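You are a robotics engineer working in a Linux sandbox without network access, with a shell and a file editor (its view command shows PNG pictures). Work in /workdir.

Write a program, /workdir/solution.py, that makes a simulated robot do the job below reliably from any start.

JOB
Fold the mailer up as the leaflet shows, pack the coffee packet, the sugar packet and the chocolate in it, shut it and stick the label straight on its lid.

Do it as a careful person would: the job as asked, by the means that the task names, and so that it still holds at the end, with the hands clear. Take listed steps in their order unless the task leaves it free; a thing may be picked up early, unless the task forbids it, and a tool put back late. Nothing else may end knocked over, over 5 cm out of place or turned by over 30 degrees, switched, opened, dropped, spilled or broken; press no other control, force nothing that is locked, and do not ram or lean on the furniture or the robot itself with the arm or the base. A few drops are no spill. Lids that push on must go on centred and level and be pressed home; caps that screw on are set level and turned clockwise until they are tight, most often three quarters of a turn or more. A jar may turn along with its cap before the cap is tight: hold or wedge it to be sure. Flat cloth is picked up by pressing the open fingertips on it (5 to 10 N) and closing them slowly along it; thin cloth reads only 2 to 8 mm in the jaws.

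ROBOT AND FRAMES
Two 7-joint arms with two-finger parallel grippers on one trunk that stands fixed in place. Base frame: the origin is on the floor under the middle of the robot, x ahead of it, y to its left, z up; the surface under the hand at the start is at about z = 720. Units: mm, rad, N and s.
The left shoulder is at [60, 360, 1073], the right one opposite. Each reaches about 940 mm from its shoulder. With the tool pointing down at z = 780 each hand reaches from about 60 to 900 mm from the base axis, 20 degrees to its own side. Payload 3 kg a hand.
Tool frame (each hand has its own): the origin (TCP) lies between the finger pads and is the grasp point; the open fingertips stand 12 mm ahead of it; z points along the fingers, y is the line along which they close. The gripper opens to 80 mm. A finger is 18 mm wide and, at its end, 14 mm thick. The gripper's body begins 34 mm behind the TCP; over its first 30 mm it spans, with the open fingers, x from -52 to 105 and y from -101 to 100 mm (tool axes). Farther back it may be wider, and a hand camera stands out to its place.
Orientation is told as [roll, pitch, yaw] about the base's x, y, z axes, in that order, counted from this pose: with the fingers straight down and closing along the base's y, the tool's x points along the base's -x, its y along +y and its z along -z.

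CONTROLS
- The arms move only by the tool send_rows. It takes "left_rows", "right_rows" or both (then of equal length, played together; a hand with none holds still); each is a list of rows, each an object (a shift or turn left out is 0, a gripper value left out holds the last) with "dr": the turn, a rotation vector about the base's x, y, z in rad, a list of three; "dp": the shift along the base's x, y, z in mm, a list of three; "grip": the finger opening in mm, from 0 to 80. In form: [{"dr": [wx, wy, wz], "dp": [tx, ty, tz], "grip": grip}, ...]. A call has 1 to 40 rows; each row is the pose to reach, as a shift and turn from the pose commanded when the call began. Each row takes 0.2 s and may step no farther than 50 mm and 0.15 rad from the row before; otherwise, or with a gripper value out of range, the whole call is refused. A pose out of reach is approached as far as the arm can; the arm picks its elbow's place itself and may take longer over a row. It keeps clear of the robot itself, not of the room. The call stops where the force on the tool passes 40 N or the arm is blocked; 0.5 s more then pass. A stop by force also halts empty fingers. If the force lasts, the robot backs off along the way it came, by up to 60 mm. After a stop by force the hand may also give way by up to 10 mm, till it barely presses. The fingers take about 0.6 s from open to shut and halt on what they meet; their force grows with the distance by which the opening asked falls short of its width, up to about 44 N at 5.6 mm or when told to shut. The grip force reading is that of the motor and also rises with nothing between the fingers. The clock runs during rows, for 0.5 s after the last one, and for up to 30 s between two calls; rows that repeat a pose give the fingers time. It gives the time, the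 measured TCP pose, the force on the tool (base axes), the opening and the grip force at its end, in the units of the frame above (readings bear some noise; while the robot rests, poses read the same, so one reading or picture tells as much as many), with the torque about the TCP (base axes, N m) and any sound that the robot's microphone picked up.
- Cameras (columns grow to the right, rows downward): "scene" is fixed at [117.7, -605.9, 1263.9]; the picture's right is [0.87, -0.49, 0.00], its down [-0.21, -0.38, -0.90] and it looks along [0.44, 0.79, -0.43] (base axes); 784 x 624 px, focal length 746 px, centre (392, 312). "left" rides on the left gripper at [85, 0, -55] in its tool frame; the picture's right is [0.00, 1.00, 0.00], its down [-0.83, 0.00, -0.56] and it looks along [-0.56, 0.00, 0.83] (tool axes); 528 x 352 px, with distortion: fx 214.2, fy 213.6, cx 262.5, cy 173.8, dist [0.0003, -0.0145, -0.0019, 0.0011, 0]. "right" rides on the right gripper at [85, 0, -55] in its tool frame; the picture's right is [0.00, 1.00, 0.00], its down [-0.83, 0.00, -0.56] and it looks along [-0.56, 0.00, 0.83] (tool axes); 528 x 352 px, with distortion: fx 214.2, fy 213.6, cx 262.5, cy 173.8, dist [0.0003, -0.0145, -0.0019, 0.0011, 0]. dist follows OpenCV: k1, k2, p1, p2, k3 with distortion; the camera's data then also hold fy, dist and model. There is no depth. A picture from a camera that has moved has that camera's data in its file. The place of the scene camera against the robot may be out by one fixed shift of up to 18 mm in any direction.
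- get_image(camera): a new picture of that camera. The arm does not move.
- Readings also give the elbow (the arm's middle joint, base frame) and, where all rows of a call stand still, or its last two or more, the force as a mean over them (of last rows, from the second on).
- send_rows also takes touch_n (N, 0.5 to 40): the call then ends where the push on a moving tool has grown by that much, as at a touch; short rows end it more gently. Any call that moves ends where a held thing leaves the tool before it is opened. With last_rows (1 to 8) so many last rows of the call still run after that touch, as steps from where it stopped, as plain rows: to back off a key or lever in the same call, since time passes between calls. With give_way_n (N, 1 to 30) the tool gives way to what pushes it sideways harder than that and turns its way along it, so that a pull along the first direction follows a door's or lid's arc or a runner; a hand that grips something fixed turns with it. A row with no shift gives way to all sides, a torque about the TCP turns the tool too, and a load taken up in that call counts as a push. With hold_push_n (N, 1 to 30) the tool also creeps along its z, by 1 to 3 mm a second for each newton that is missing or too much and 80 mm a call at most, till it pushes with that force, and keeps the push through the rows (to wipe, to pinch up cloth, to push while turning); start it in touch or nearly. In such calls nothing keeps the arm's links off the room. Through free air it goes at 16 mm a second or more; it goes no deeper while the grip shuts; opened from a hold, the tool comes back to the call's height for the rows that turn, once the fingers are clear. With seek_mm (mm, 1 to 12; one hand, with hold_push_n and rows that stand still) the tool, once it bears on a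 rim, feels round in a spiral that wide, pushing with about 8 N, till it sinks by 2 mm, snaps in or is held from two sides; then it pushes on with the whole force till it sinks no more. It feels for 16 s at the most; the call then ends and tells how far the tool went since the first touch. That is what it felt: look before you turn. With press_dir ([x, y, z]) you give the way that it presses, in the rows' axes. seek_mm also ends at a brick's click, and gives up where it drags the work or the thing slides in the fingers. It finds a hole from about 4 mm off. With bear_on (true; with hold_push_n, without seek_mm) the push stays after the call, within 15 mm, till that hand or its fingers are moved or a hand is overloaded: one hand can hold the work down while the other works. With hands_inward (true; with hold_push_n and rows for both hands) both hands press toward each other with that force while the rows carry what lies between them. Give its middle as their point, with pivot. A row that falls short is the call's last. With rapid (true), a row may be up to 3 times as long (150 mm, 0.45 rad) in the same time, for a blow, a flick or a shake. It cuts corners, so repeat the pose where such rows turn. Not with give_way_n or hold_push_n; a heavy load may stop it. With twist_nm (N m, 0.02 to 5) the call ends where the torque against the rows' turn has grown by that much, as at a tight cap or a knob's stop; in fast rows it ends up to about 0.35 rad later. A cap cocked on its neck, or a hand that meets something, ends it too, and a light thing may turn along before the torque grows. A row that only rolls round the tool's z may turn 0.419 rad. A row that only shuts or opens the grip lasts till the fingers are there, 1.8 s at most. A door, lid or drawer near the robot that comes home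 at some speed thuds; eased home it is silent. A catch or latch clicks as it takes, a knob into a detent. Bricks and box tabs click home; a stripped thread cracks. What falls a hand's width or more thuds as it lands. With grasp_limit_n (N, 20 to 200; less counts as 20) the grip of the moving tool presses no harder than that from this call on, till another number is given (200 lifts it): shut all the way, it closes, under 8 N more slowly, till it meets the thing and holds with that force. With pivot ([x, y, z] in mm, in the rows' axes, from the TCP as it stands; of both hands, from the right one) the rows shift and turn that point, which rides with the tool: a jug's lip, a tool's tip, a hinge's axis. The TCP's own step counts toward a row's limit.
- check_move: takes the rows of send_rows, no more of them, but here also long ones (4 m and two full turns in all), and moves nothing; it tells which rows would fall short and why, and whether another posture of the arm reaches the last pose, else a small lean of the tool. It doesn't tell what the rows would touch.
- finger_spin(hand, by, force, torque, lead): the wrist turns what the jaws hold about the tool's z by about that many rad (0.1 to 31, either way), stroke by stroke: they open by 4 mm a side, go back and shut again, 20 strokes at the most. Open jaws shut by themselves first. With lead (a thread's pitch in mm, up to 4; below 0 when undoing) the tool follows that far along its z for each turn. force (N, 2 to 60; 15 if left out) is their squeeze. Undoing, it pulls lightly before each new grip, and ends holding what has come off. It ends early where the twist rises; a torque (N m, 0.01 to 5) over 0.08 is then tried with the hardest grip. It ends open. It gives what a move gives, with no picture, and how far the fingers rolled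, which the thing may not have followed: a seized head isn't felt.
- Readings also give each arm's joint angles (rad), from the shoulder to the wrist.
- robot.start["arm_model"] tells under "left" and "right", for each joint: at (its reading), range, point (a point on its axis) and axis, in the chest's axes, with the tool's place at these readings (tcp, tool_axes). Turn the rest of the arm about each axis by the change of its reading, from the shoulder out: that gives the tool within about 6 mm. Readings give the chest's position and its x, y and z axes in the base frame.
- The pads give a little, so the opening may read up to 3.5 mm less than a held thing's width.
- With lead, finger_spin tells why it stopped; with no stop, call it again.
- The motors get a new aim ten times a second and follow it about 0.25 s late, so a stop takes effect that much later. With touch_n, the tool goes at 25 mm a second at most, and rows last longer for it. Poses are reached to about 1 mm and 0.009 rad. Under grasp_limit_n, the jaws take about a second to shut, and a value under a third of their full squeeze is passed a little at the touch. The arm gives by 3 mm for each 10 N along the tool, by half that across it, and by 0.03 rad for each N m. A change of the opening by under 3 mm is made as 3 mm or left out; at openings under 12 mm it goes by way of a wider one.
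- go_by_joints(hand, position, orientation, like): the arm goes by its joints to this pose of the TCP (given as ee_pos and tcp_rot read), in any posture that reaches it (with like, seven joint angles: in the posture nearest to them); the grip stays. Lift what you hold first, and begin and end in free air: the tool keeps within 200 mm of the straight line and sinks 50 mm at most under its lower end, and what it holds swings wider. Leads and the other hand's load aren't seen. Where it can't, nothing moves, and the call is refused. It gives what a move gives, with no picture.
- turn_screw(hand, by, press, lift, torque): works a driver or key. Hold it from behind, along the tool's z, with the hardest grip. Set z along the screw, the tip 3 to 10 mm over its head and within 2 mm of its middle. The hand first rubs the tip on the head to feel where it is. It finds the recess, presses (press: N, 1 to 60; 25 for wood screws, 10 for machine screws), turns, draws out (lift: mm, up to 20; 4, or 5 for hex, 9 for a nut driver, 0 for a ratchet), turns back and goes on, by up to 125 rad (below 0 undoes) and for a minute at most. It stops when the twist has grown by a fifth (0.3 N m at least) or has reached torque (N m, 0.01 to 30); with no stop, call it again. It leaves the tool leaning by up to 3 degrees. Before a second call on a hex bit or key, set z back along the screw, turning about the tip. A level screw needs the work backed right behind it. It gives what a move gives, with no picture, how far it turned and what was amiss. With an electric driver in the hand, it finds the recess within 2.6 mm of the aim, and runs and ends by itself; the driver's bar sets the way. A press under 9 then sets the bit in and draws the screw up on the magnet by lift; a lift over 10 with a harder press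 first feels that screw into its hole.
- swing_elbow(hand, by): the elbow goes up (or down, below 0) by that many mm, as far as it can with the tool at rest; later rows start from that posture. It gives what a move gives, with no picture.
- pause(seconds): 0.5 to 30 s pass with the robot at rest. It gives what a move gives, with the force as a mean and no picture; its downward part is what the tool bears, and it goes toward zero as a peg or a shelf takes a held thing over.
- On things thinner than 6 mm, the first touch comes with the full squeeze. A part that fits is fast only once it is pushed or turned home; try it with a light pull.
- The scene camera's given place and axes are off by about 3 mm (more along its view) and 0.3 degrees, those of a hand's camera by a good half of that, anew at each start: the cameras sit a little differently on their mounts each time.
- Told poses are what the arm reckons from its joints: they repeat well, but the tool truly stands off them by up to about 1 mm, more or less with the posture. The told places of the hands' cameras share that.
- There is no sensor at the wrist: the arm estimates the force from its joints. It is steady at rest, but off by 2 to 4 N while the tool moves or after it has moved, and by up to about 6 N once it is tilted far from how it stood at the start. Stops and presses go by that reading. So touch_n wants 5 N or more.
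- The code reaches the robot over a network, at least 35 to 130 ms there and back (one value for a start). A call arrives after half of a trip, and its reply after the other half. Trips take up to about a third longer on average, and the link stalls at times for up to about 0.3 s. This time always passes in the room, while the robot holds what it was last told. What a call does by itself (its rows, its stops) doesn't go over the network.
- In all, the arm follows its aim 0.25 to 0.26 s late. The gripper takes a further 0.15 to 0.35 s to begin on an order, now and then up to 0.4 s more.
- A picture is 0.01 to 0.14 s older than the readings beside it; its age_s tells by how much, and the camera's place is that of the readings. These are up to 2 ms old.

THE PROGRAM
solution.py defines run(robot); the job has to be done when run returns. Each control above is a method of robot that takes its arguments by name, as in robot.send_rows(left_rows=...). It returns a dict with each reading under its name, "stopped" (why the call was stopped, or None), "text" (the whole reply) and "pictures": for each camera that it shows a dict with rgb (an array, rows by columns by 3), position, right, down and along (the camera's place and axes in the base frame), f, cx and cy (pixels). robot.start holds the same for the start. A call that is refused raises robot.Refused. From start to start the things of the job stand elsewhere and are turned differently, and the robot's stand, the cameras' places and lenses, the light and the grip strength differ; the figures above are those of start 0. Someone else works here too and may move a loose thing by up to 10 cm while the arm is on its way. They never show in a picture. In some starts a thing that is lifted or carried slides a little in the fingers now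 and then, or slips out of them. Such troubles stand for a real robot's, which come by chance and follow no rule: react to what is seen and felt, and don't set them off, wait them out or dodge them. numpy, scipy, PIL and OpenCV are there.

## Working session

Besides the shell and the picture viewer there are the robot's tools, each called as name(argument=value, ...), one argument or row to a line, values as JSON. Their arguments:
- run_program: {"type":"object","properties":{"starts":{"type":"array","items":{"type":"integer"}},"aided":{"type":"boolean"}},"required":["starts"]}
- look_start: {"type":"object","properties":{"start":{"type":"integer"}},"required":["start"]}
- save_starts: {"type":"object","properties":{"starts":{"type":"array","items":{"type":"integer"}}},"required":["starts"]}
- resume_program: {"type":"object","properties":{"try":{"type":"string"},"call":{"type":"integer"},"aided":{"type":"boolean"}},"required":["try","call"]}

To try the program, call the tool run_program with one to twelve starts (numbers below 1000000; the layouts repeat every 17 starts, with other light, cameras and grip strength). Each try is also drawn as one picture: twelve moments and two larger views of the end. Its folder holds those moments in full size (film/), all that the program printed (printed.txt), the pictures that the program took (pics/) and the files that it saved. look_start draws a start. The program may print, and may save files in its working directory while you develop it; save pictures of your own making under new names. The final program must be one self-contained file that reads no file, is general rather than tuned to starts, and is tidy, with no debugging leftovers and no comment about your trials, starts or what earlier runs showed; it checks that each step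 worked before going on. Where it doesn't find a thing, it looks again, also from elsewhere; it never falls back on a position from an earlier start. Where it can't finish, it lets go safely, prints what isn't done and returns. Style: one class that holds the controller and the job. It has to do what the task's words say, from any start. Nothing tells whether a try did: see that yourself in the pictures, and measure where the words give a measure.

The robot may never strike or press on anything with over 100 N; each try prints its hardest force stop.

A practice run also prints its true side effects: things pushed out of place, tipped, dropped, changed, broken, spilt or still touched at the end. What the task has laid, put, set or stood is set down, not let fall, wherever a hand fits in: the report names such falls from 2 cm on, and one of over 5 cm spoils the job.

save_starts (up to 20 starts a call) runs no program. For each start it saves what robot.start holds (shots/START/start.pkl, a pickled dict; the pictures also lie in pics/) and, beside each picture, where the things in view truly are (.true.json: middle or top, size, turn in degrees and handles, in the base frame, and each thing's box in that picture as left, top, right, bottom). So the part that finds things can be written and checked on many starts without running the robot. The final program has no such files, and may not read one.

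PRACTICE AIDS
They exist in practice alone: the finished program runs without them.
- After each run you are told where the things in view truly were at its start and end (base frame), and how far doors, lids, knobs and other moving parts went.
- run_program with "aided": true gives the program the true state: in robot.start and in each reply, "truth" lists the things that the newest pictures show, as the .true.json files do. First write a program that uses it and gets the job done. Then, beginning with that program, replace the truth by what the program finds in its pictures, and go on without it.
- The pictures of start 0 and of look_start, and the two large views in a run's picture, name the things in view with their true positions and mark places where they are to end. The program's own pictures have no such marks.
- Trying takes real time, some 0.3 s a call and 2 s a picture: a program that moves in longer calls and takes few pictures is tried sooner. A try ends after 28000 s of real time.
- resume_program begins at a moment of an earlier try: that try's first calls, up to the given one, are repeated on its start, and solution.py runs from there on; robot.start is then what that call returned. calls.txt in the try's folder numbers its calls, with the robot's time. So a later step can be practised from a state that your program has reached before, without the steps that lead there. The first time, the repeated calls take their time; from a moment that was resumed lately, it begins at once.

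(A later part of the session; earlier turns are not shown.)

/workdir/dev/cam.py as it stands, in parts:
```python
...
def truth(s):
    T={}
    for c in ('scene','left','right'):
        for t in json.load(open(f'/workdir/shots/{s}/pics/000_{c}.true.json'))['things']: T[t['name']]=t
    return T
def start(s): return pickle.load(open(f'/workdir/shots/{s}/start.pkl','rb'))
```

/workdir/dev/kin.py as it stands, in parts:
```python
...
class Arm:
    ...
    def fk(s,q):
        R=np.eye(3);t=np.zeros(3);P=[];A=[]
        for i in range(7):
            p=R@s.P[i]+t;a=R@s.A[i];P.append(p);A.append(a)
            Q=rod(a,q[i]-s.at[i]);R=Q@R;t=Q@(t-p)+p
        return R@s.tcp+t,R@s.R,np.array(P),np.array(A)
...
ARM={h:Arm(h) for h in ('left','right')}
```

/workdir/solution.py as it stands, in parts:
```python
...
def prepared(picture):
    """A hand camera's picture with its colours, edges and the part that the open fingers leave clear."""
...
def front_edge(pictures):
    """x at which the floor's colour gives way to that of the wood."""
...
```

```bash
cd /workdir; ls runs | tail -8; d=$(ls -d runs/085*); ls $d $d/* | head -40; cat $(find $d -name dev.txt); cat dev/moves.py dev/data.py dev/mont.py
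```

```text
079_start15
079_start4
080_start0
081_start0
082_start0
083_start0
084_start0
085_start0
runs/085_start0/calls.txt
runs/085_start0/dev.txt
runs/085_start0/film.png
runs/085_start0/log.pkl
runs/085_start0/marks.pkl
runs/085_start0/printed.txt
runs/085_start0/solution.py

runs/085_start0:
calls.txt
dev.txt
film
film.png
log.pkl
marks.pkl
pics
printed.txt
solution.py

runs/085_start0/film:
00_0s.png
01_21s.png
02_49s.png
03_82s.png
04_111s.png
05_134s.png
06_166s.png
07_198s.png
08_239s.png
09_327s.png
10_383s.png
11_438s.png

runs/085_start0/pics:
000_left.json
000_left.png
000_right.json
000_right.png
000_scene.json
000_scene.png
#0 c0
 find coffee packet [477.8 486.7 748. ] e[ 1.8  2.7  0.  -0.5]
 find sugar packet [566.8 489.3 746. ] e[ 2.8  2.3  0.  -0.4]
 find chocolate [660.2 494.2 737. ] e[ 8.2  4.2 -7.5 -0.6]
 find label [ 600.  -202.3  795. ] e[ 0.  -0.3  0.  -0.4]
 survey c13 [460 112 -54] e[ 1.1  2.7 -0.1] q0.95 
 survey c16 [459 111 -54] e[ 0.   2.  -0.1] q0.96 
 edge 291.5 end -438.29709019569714 mount [-0.6 -0.3  0.8 -0.  -0.1 -0.1] [ 0.1 -0.3 -1.   0.   0.1  0. ]
#1 c16
 drag_to_edge c29 [395  87 -86] e[ 0.5  1.5 -0.2] q0.95 
 drag_to_edge c41 [386  89 -89] e[ 0.4  1.3 -0.1] q0.95 
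 get_under_wing c62 [372  87 -89] e[-0.3  1.4 -0.1] q0.89 back=47 LW=11(8)
 raise_back_wal c71 [371  85 -89] e[ 0.9  0.4 -0.2] q0.82 back=138
 raise_back_wal c79 [363  83 -85] e[ 0.6  1.2 -0. ] q0.86 back=135
 back_wall_stan c89 [353  79 -87] e[ 0.1  2.  -0.1] q0.89 back=85
#2 c89
 blank_is_tippe c95 [362  80 -87] e[ 0.4  1.8 -0.2] q0.93 base=69 back=70
 front_wall_sta c109 [442  38 -91] e[-0.2  1.  -0.3] q0.76 back=66
#3 c109
 prepare c117 [442  36 -91] e[-0.3  1.3 -0.3] q0.76 back=66
 wing_is_back c136 [442  37 -91] e[-0.6  2.  -0.2] q0.68 back=83 LW=-52
 ears_are_folde c155 [442  38 -91] e[ 0.1  3.3 -0.3] q0.75 back=70 LBE=82 LFE=82
#4 c155
 prepare c171 [ 400 -103  -90] e[-0.1  0.2  0.1] q0.79 back=68
 wing_is_back c191 [ 400 -104  -90] e[-0.1 -0.3 -0. ] q0.71 back=83 RW=-52
   SHORT right  row 4 (row 4: the arm would meet the robot's body; short by 6.0 mm and 0.017 rad) fold_ears:1111
   SHORT right  row 1 (row 1: the arm would meet the robot's body; short by 36.0 mm and 0.017 rad) fold_ears:1111
  TROUBLE c203 a pose is out of reach [('fold_ears', 1111)]
FAIL #4 'a pose is out of reach' [('turn_ears_in', 1356), ('attempt', 1477), ('attempt', 813), ('loud_step', 1469)]
import pickle,numpy as np,sys,glob
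np.set_printoptions(suppress=True,precision=2,linewidth=220)
L=pickle.load(open(glob.glob('/workdir/runs/%03d_*%s/log.pkl'%(int(sys.argv[1].split(':')[0]),(sys.argv[1].split(':')+[''])[1]))[0],'rb'))
a,b=int(sys.argv[2]),int(sys.argv[3]); mode=sys.argv[4] if len(sys.argv)>4 else 'q'
for e in L:
    if e['kind']=='move' and a<=e['call']<=b:
        o=''
        for h in e['hands']:
            if mode=='q': o+=' %s %s q%s'%(h[0],np.array(e[h+'_ee_pos']).round().astype(int),np.array(e[h+'_joint angles']).round(1))
            else: o+=' %s %s F%s w%.0f'%(h[0],np.array(e[h+'_ee_pos']).round().astype(int),np.array(e[h+'_contact_force']).round().astype(int),e[h+'_gripper_width'])
        print(e['call'],e['where'][:12]+e['where'][e['where'].index(':'):],o,(e['stopped'] or '')[:20])
"""dataset of looks with fitted truth"""
import sys,pickle,glob,os
exec(open('/workdir/solution.py').read())
def picture(p):
    q={k:(np.array(v,float) if isinstance(v,list) else v) for k,v in p.items() if k!='png'}
    q['rgb']=cv2.imdecode(np.frombuffer(p['png'],np.uint8),1); return q
def looks(lo=75,hi=999,kind='look'):
    out=[]
    for d in sorted(glob.glob('/workdir/runs/*')):
        n=int(os.path.basename(d)[:3])
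        if lo<=n<=hi and os.path.exists(d+'/log.pkl'):
            if not os.path.exists(d+'/looks.pkl'):
                L=[e for e in pickle.load(open(d+'/log.pkl','rb')) if e['kind']!='move']; sh={}
                for k,e in enumerate(L):
                    e['id']='%s:%d'%(os.path.basename(d).replace('_start','s'),k)
                    if e['kind']=='look' and 'T' in e and n<83:
                        p,s_,_,_=fit_truth(e['T'],e['place'],e['true_shape']); e['true_place']=p; e['seen']=s_; e['true_shape']={**e['true_shape'],**s_}
                pickle.dump(L,open(d+'/looks.pkl','wb'))
            out+=[e for e in pickle.load(open(d+'/looks.pkl','rb')) if e['kind']==kind]
    return out
def tile(ims,cols,name='a',scale=1):
    from PIL import Image
    ims=[cv2.resize(i,None,fx=scale,fy=scale,interpolation=cv2.INTER_AREA if scale<1 else cv2.INTER_CUBIC) for i in ims]; ims+=[ims[0]*0]*(-len(ims)%cols)
    Image.fromarray(np.vstack([np.hstack(ims[k:k+cols]) for k in range(0,len(ims),cols)])).save('/workdir/view/%s.png'%name)
import sys
from PIL import Image
def mont(files,out,cols,scale=1.0):
    ims=[Image.open(f).convert('RGB') for f in files]
    w,h=int(max(i.width for i in ims)*scale),int(max(i.height for i in ims)*scale)
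    rows=(len(ims)+cols-1)//cols
    M=Image.new('RGB',(w*cols,h*rows))
    for k,i in enumerate(ims):
        M.paste(i.resize((int(i.width*scale),int(i.height*scale)),Image.LANCZOS),((k%cols)*w,(k//cols)*h))
    M.save(out)
if __name__=='__main__':
    mont(sys.argv[4:],sys.argv[1],int(sys.argv[2]),float(sys.argv[3]))
```

```bash
cd /workdir/dev; python moves.py 85 140 210 q; cat kin.py | head -60; sed -n 195,210p ../runs/085_start0/calls.txt | cut -c1-300
```

```text
140 fold_ears:11:1112  l [483 113 780] q[ 2.7 -0.9 -2.1  2.5  1.  -0.6 -0.4] 
142 fold_ears:11:1113  l [483 112 780] q[ 2.7 -0.9 -2.1  2.5  1.  -0.6 -0.4] r [372 -37 773] q[ 1.1  0.4 -0.1  2.5  1.   0.2 -1.6] 
143 fold_ears:11:1114  l [466 219 872] q[ 2.  -0.3 -1.7  2.8  0.8  0.1 -0.9] 
144 fold_ears:11:1111  l [353 226 903] q[ 0.7 -0.4 -0.4  3.  -0.1  0.5  0.4] 
146 fold_ears:11:1111  l [352 186 842] q[ 1.4 -0.1 -1.   2.9 -0.1  0.2  0.4] 
147 fold_ears:11:1111  l [352 179 778] q[ 0.4  0.2  0.2  2.8  0.7  0.  -0.1] 
148 fold_ears:11:1112  l [411 120 778] q[0.1 0.4 0.4 2.7 0.1 0.1 0.6] 
150 fold_ears:11:1113  l [411 120 779] q[0.1 0.4 0.4 2.7 0.1 0.1 0.6] r [372 -37 773] q[ 1.1  0.4 -0.1  2.5  1.   0.2 -1.7] 
151 fold_ears:11:1114  l [402 216 869] q[ 0.1 -0.1  0.3  2.8  0.2  0.4  0.3] 
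152 fold_ears:11:1115  l [ 433  252 1010] q[ 0.3 -0.4 -0.1  2.7  0.4  0.8 -1.6] 
156 hold:974:974  l [376 225 885] q[ 0.9 -0.3 -0.6  2.9  0.   0.4 -1.3] 
158 hold:974:974  l [375 124 835] q[ 2.6 -0.2 -2.1  2.8 -0.1  0.2 -1. ] 
159 hold:974:974  l [374 114 775] q[ 2.9 -0.5 -2.5  2.6 -1.1  0.1 -0.2] 
160 hold:975:975  l [374 114 775] q[ 2.9 -0.5 -2.5  2.6 -1.1  0.1 -0.2] 
161 hold:977:977  r [372 -37 772] q[ 1.1  0.4 -0.1  2.5  1.   0.2 -1.7] 
162 hold:977:977  r [371 -36 835] q[ 1.2  0.2 -0.3  2.6  0.7  0.3 -1.4] 
163 hold:977:977  r [ 432 -178 1010] q[ 0.9 -0.4 -0.6  2.7  0.1  0.7 -1.2] 
164 hold:980:980  l [374 115 780] q[ 2.8 -0.5 -2.4  2.6 -1.1  0.2 -0.2] 
165 hold:982:982  l [330 -25 780] q[ 2.7 -1.  -2.   2.4 -1.5  0.7  0.3] 
166 hold:983:983  l [330 -25 775] q[ 2.7 -1.  -2.   2.4 -1.6  0.7  0.3] stopped in row 5 (le
167 hold:984:984  l [330 -25 774] q[ 2.7 -1.1 -2.   2.4 -1.6  0.7  0.3] 
168 hold:984:984  l [330 -25 774] q[ 2.7 -1.1 -2.   2.4 -1.6  0.7  0.3] 
169 hold:985:985  r [ 420 -315 1010] q[ 0.7 -0.6 -0.7  2.8 -0.1  0.9 -1.4] 
172 turn_wing_ba:1091  r [ 552 -310  940] q[ 0.8  0.4 -1.   2.1  0.8  1.4 -2. ] 
177 turn_wing_ba:1091  r [ 551 -270  920] q[-1.   0.5  1.   2.2  0.1  1.1 -1.5] 
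178 turn_wing_ba:1091  r [ 531 -243  870] q[-0.9  0.6  1.   2.2  0.1  0.9 -1.4] 
179 turn_wing_ba:1092  r [ 530 -243  871] q[-0.9  0.6  1.   2.2  0.1  0.9 -1.4] 
180 turn_wing_ba:1093  r [ 524 -193  879] q[-0.6  0.8  1.1  2.  -0.5  1.4 -2.6] 
181 turn_wing_ba:1094  l [331 -25 774] q[ 2.7 -1.1 -2.   2.4 -1.6  0.7  0.3] r [ 524 -192  879] q[-0.6  0.8  1.1  2.  -0.5  1.4 -2.6] 
182 turn_wing_ba:1095  r [ 516 -222  880] q[-0.9  0.6  1.1  2.2 -0.2  1.1 -2.2] 
183 turn_wing_ba:1096  r [ 516 -222  880] q[-0.9  0.6  1.1  2.2 -0.2  1.1 -2.2] 
184 turn_wing_ba:1098  r [ 420 -318 1010] q[-2.4  0.7  2.4  2.8 -0.2  0.9 -1.4] 
192 fold_ears:11:1111  r [ 500 -337  896] q[ 1.2  0.2 -1.3  2.6  1.2  0.9 -2.4] 
194 fold_ears:11:1111  r [ 499 -298  836] q[ 1.9 -0.6 -2.   2.6  0.4  0.2 -2. ] 
195 fold_ears:11:1111  r [ 507 -260  782] q[ 2.2 -0.7 -2.2  2.6  0.4  0.1 -1.9] 
196 fold_ears:11:1112  r [ 442 -180  781] q[ 2.5 -0.8 -2.1  2.7  0.6 -0.6 -0.1] 
198 fold_ears:11:1113  l [331 -26 774] q[ 2.7 -1.1 -2.   2.4 -1.6  0.7  0.3] r [ 441 -179  782] q[ 2.5 -0.8 -2.1  2.7  0.6 -0.6 -0.1] 
199 fold_ears:11:1114  r [ 422 -286  872] q[ 1.4 -0.4 -1.4  3.   0.1  0.  -0.5] 
200 fold_ears:11:1111  r [ 314 -291  901] q[-0.8 -1.6  1.4  3.   1.5  1.7 -0.8] 
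203 fold_ears:11:1111  r [ 315 -291  901] q[-0.8 -1.7  1.4  3.   1.5  1.7 -0.8] 
import numpy as np, pickle
from scipy.spatial.transform import Rotation as Rot
AM=pickle.load(open('/workdir/shots/0/start.pkl','rb'))['arm_model']
CH=np.array([0,0,1073.])
R0=np.diag([-1.,1,-1])
def unit(v): v=np.asarray(v,float); return v/np.linalg.norm(v)
def rpy(r): return Rot.from_euler('xyz',r).as_matrix()@R0
def axes(z,x):
    z=unit(z);x=np.asarray(x,float);x=unit(x-z*(x@z));return np.c_[x,np.cross(z,x),z]
def rod(a,t):
    K=np.array([[0,-a[2],a[1]],[a[2],0,-a[0]],[-a[1],a[0],0]]);return np.eye(3)+np.sin(t)*K+(1-np.cos(t))*K@K
class Arm:
    def __init__(s,h):
        m=AM[h];s.h=h;s.at=np.array(m['at']);s.rng=np.array(m['range']);s.P=np.array(m['point'])+CH;s.A=np.array([unit(a) for a in m['axis']])
        s.tcp=np.array(m['tcp'])+CH;s.R=Rot.from_matrix(np.array(m['tool_axes']).T).as_matrix()
    def fk(s,q):
        R=np.eye(3);t=np.zeros(3);P=[];A=[]
        for i in range(7):
            p=R@s.P[i]+t;a=R@s.A[i];P.append(p);A.append(a)
            Q=rod(a,q[i]-s.at[i]);R=Q@R;t=Q@(t-p)+p
        return R@s.tcp+t,R@s.R,np.array(P),np.array(A)
    def jac(s,q):
        p,R,P,A=s.fk(q);return p,R,np.r_[np.cross(A,p-P).T/300,A.T]
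    def ik(s,p,R,q,qref=None,it=60):
        q=np.array(q,float)
        for k in range(it):
            pp,RR,J=s.jac(q);e=np.r_[(p-pp)/300,Rot.from_matrix(R@RR.T).as_rotvec()]
            Ji=J.T@np.linalg.inv(J@J.T+1e-4*np.eye(6));dq=Ji@e
            if qref is not None: dq+=(np.eye(7)-np.linalg.pinv(J)@J)@(0.3*(qref-q))
            n=np.abs(dq).max()
            q=np.clip(q+dq*min(1,0.3/max(n,1e-9)),s.rng[:,0],s.rng[:,1])
            if n<1e-4:break
        pp,RR,_,_=s.fk(q)
        return q,np.linalg.norm(p-pp),np.linalg.norm(Rot.from_matrix(R@RR.T).as_rotvec())
ARM={h:Arm(h) for h in ('left','right')}
195 410.1 s send_rows
196 414.9 s send_rows
197 423.6 s send_rows
198 426.3 s send_rows
199 429.7 s send_rows
200 434.7 s send_rows
201 435.7 s go_by_joints
202 436.5 s go_by_joints
203 437.5 s send_rows
204 437.7 s get_image
205 437.9 s get_image
206 438.0 s get_image
```

```bash
cd /workdir/dev; cat > /tmp/k.py <<'E'
import sys; sys.path.insert(0,'/workdir/dev')
from kin import *
np.set_printoptions(suppress=True,precision=2,linewidth=200)
a=ARM['right']; print(a.rng.T)
for q4 in (2.4,2.6,2.7,2.8,2.9,3.0,3.04):
    q=np.array([0,0,0,q4,0,0.5,0]); p,R,P,A=a.fk(q)
    print(q4, np.linalg.norm(P[5]-P[1]).round(), ((P-p)@R).round()[4:].tolist(), P[1])
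E
python /tmp/k.py
```

```text
[[-2.86 -1.73 -2.86  0.1  -2.86 -0.58 -3.65]
 [ 2.86  1.73  2.86  3.04  2.86  3.12  2.08]]
2.4 412.0 [[88.0, 0.0, -207.0], [88.0, 0.0, -207.0], [0.0, -0.0, -100.0]] [  60. -360. 1073.]
2.6 352.0 [[88.0, 0.0, -207.0], [88.0, 0.0, -207.0], [0.0, -0.0, -100.0]] [  60. -360. 1073.]
2.7 321.0 [[88.0, 0.0, -207.0], [88.0, 0.0, -207.0], [0.0, -0.0, -100.0]] [  60. -360. 1073.]
2.8 289.0 [[88.0, 0.0, -207.0], [88.0, 0.0, -207.0], [0.0, -0.0, -100.0]] [  60. -360. 1073.]
2.9 257.0 [[88.0, 0.0, -207.0], [88.0, 0.0, -207.0], [0.0, -0.0, -100.0]] [  60. -360. 1073.]
3.0 225.0 [[88.0, 0.0, -207.0], [88.0, 0.0, -207.0], [0.0, -0.0, -100.0]] [  60. -360. 1073.]
3.04 211.0 [[88.0, 0.0, -207.0], [88.0, 0.0, -207.0], [0.0, -0.0, -100.0]] [  60. -360. 1073.]
```

```bash
cd /workdir/dev; cat cam.py | head -40; ls ../shots; cat > /tmp/k.py <<'E'
import sys; sys.path.insert(0,'/workdir/dev')
import cam
exec(open('/workdir/solution.py').read())
for n in range(17):
    st=cam.start(n); T=cam.truth(n)
    p=dict(st['pictures']['scene']); p.setdefault('fy',p['f']); p.setdefault('dist',[0]*5)
    p={k:(np.array(v,float) if isinstance(v,list) else v) for k,v in p.items()}
    q=prepared(p); q['clear']=np.ones_like(q['clear'])
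    print(n, front_edge([q]), st['chest position'], st['arm_model']['left']['point'][1], {k:(np.round(v['centre'][:2]).astype(int).tolist(),round(v['yaw'])) for k,v in T.items() if not k.startswith('mailer ') and 'centre' in v})
E
python /tmp/k.py
```

```text
import numpy as np, cv2, json, pickle
from PIL import Image
def load(path):
    p=json.load(open(path.replace('.png','.json')))
    p={k:(np.array(v,float) if isinstance(v,list) else v) for k,v in p.items()}
    p['rgb']=np.array(Image.open(path).convert('RGB'))
    return p
def proj(p,P):
    P=np.atleast_2d(P)-p['position']
    x=P@p['right'];y=P@p['down'];z=P@p['along']
    x=x/z;y=y/z
    if 'dist' in p:
        k1,k2,p1,p2,k3=p['dist'];r2=x*x+y*y
        g=1+k1*r2+k2*r2*r2+k3*r2**3
        x,y=x*g+2*p1*x*y+p2*(r2+2*x*x),y*g+p1*(r2+2*y*y)+2*p2*x*y
    return np.c_[p['f']*x+p['cx'],p.get('fy',p['f'])*y+p['cy']]
def ray(p,uv):
    uv=np.atleast_2d(np.array(uv,float))
    K=np.array([[p['f'],0,p['cx']],[0,p.get('fy',p['f']),p['cy']],[0,0,1]])
    n=cv2.undistortPoints(uv.reshape(-1,1,2),K,np.array(p.get('dist',np.zeros(5)),float)).reshape(-1,2)
    return n[:,:1]*p['right']+n[:,1:]*p['down']+p['along']
def onz(p,uv,z):
    d=ray(p,uv);t=(z-p['position'][2])/d[:,2]
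    return p['position']+d*t[:,None]
def ortho(p,c,ex,ey,ur,vr,res):
    u=np.arange(ur[0],ur[1],res);v=np.arange(vr[1],vr[0],-res)
    U,V=np.meshgrid(u,v)
    P=np.array(c)+U.reshape(-1,1)*np.array(ex)+V.reshape(-1,1)*np.array(ey)
    q=proj(p,P).astype(np.float32).reshape(len(v),len(u),2)
    bad=((P-p['position'])@p['along']<0.5*np.linalg.norm(P-p['position'],axis=1)).reshape(len(v),len(u))
    q[bad]=-1
    return cv2.remap(p['rgb'],q[...,0],q[...,1],cv2.INTER_CUBIC)
def truth(s):
    T={}
    for c in ('scene','left','right'):
        for t in json.load(open(f'/workdir/shots/{s}/pics/000_{c}.true.json'))['things']: T[t['name']]=t
    return T
def start(s): return pickle.load(open(f'/workdir/shots/{s}/start.pkl','rb'))
0
1
10
11
12
13
14
15
16
2
3
4
5
6
7
8
9
0 297.5 [0.1, 0.1, 1072.9] [60.0, 360.0, 0.0] {'mailer': ([459, 109], -54), 'coffee packet': ([476, 484], -85), 'sugar packet': ([564, 487], -90), 'chocolate': ([652, 490], -86), 'label': ([600, -202], -71), 'order board': ([571, 487], -88)}
1 335.5 [0.1, -0.1, 1072.9] [60.0, 360.0, 0.0] {'mailer': ([502, -48], -85), 'coffee packet': ([771, 347], 82), 'sugar packet': ([685, 363], 77), 'chocolate': ([599, 380], 81), 'label': ([669, -373], -108), 'order board': ([678, 365], 79)}
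2 184.5 [0.2, -0.1, 1073.1] [60.0, 360.0, 0.0] {'mailer': ([490, 107], -69), 'coffee packet': ([599, 443], -77), 'sugar packet': ([686, 457], -82), 'chocolate': ([773, 472], -78), 'label': ([659, -241], -92), 'label feeder': ([685, -242], -92)}
3 174.5 [0.0, 0.1, 1073.0] [60.0, 360.0, 0.0] {'mailer': ([484, 26], -103), 'coffee packet': ([598, 493], -110), 'sugar packet': ([679, 458], -115), 'chocolate': ([760, 423], -111), 'label': ([613, -309], -116), 'label feeder': ([636, -320], -116), 'order board': ([685, 455], -113)}
4 234.5 [-0.1, 0.0, 1073.1] [60.0, 360.0, 0.0] {'mailer': ([374, -87], -97), 'coffee packet': ([441, 300], -96), 'sugar packet': ([528, 286], -101), 'chocolate': ([615, 272], -97), 'label': ([495, -445], -94), 'order board': ([535, 285], -99)}
5 327.5 [-0.1, 0.1, 1072.9] [60.0, 360.0, 0.0] {'mailer': ([503, -68], -60), 'coffee packet': ([572, 337], -99), 'sugar packet': ([658, 319], -104), 'chocolate': ([744, 301], -100), 'label': ([669, -431], -122), 'label feeder': ([691, -445], -122), 'order board': ([665, 318], -102)}
6 232.5 [-0.0, -0.0, 1073.0] [60.0, 360.0, 0.0] {'mailer': ([405, -47], -94), 'coffee packet': ([448, 310], -84), 'sugar packet': ([536, 315], -89), 'chocolate': ([624, 319], -85), 'label': ([581, -387], -119), 'order board': ([543, 315], -87)}
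7 345.5 [0.1, -0.2, 1072.8] [60.0, 360.0, 0.0] {'mailer': ([485, -36], -91), 'coffee packet': ([521, 327], -94), 'sugar packet': ([608, 315], -99), 'chocolate': ([695, 304], -95), 'label': ([667, -465], -89), 'order board': ([615, 315], -97)}
8 344.5 [0.0, 0.0, 1072.9] [60.0, 360.0, 0.0] {'mailer': ([511, -18], -105), 'coffee packet': ([611, 333], -80), 'sugar packet': ([699, 343], -85), 'chocolate': ([786, 354], -81), 'label': ([672, -367], -84), 'order board': ([706, 344], -83)}
9 258.5 [-0.1, 0.1, 1073.2] [60.0, 360.0, 0.0] {'mailer': ([429, -23], -80), 'coffee packet': ([645, 465], -177), 'sugar packet': ([645, 377], 178), 'chocolate': ([644, 289], -178), 'label': ([591, -372], -94), 'label feeder': ([617, -374], -94)}
10 349.5 [-0.1, 0.1, 1072.9] [60.0, 360.0, 0.0] {'mailer': ([502, 31], -99), 'coffee packet': ([567, 423], -101), 'sugar packet': ([652, 403], -106), 'chocolate': ([738, 382], -102), 'label': ([658, -249], -103), 'order board': ([659, 401], -104)}
11 173.5 [-0.1, -0.0, 1073.0] [60.0, 360.0, 0.0] {'mailer': ([468, 56], -100), 'coffee packet': ([670, 275], -5), 'sugar packet': ([682, 362], -10), 'chocolate': ([693, 449], -6), 'label': ([662, -340], -117), 'label feeder': ([686, -351], -117)}
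12 197.5 [-0.1, 0.0, 1072.9] [60.0, 360.0, 0.0] {'mailer': ([410, 99], -85), 'coffee packet': ([500, 544], -99), 'sugar packet': ([586, 526], -104), 'chocolate': ([672, 509], -100), 'label': ([606, -206], -65)}
13 299.5 [-0.1, -0.0, 1073.1] [60.0, 360.0, 0.0] {'mailer': ([437, 31], -98), 'coffee packet': ([730, 400], 61), 'sugar packet': ([656, 447], 56), 'chocolate': ([582, 494], 60), 'label': ([584, -307], -103), 'order board': ([650, 451], 58)}
14 274.5 [-0.2, 0.2, 1073.1] [60.0, 360.0, 0.0] {'mailer': ([456, -27], -87), 'coffee packet': ([636, 478], -164), 'sugar packet': ([656, 392], -169), 'chocolate': ([676, 307], -165), 'label': ([625, -365], -98)}
15 232.5 [-0.0, 0.0, 1072.9] [60.0, 360.0, 0.0] {'mailer': ([400, 102], -84), 'coffee packet': ([452, 454], -87), 'sugar packet': ([540, 454], -92), 'chocolate': ([628, 454], -88), 'label': ([581, -236], -92), 'order board': ([547, 454], -90), 'label feeder': ([607, -237], -92)}
16 236.5 [-0.1, 0.1, 1073.1] [60.0, 360.0, 0.0] {'mailer': ([402, 37], -101), 'coffee packet': ([454, 449], -84), 'sugar packet': ([541, 454], -89), 'chocolate': ([629, 459], -85), 'label': ([546, -284], -83)}
```

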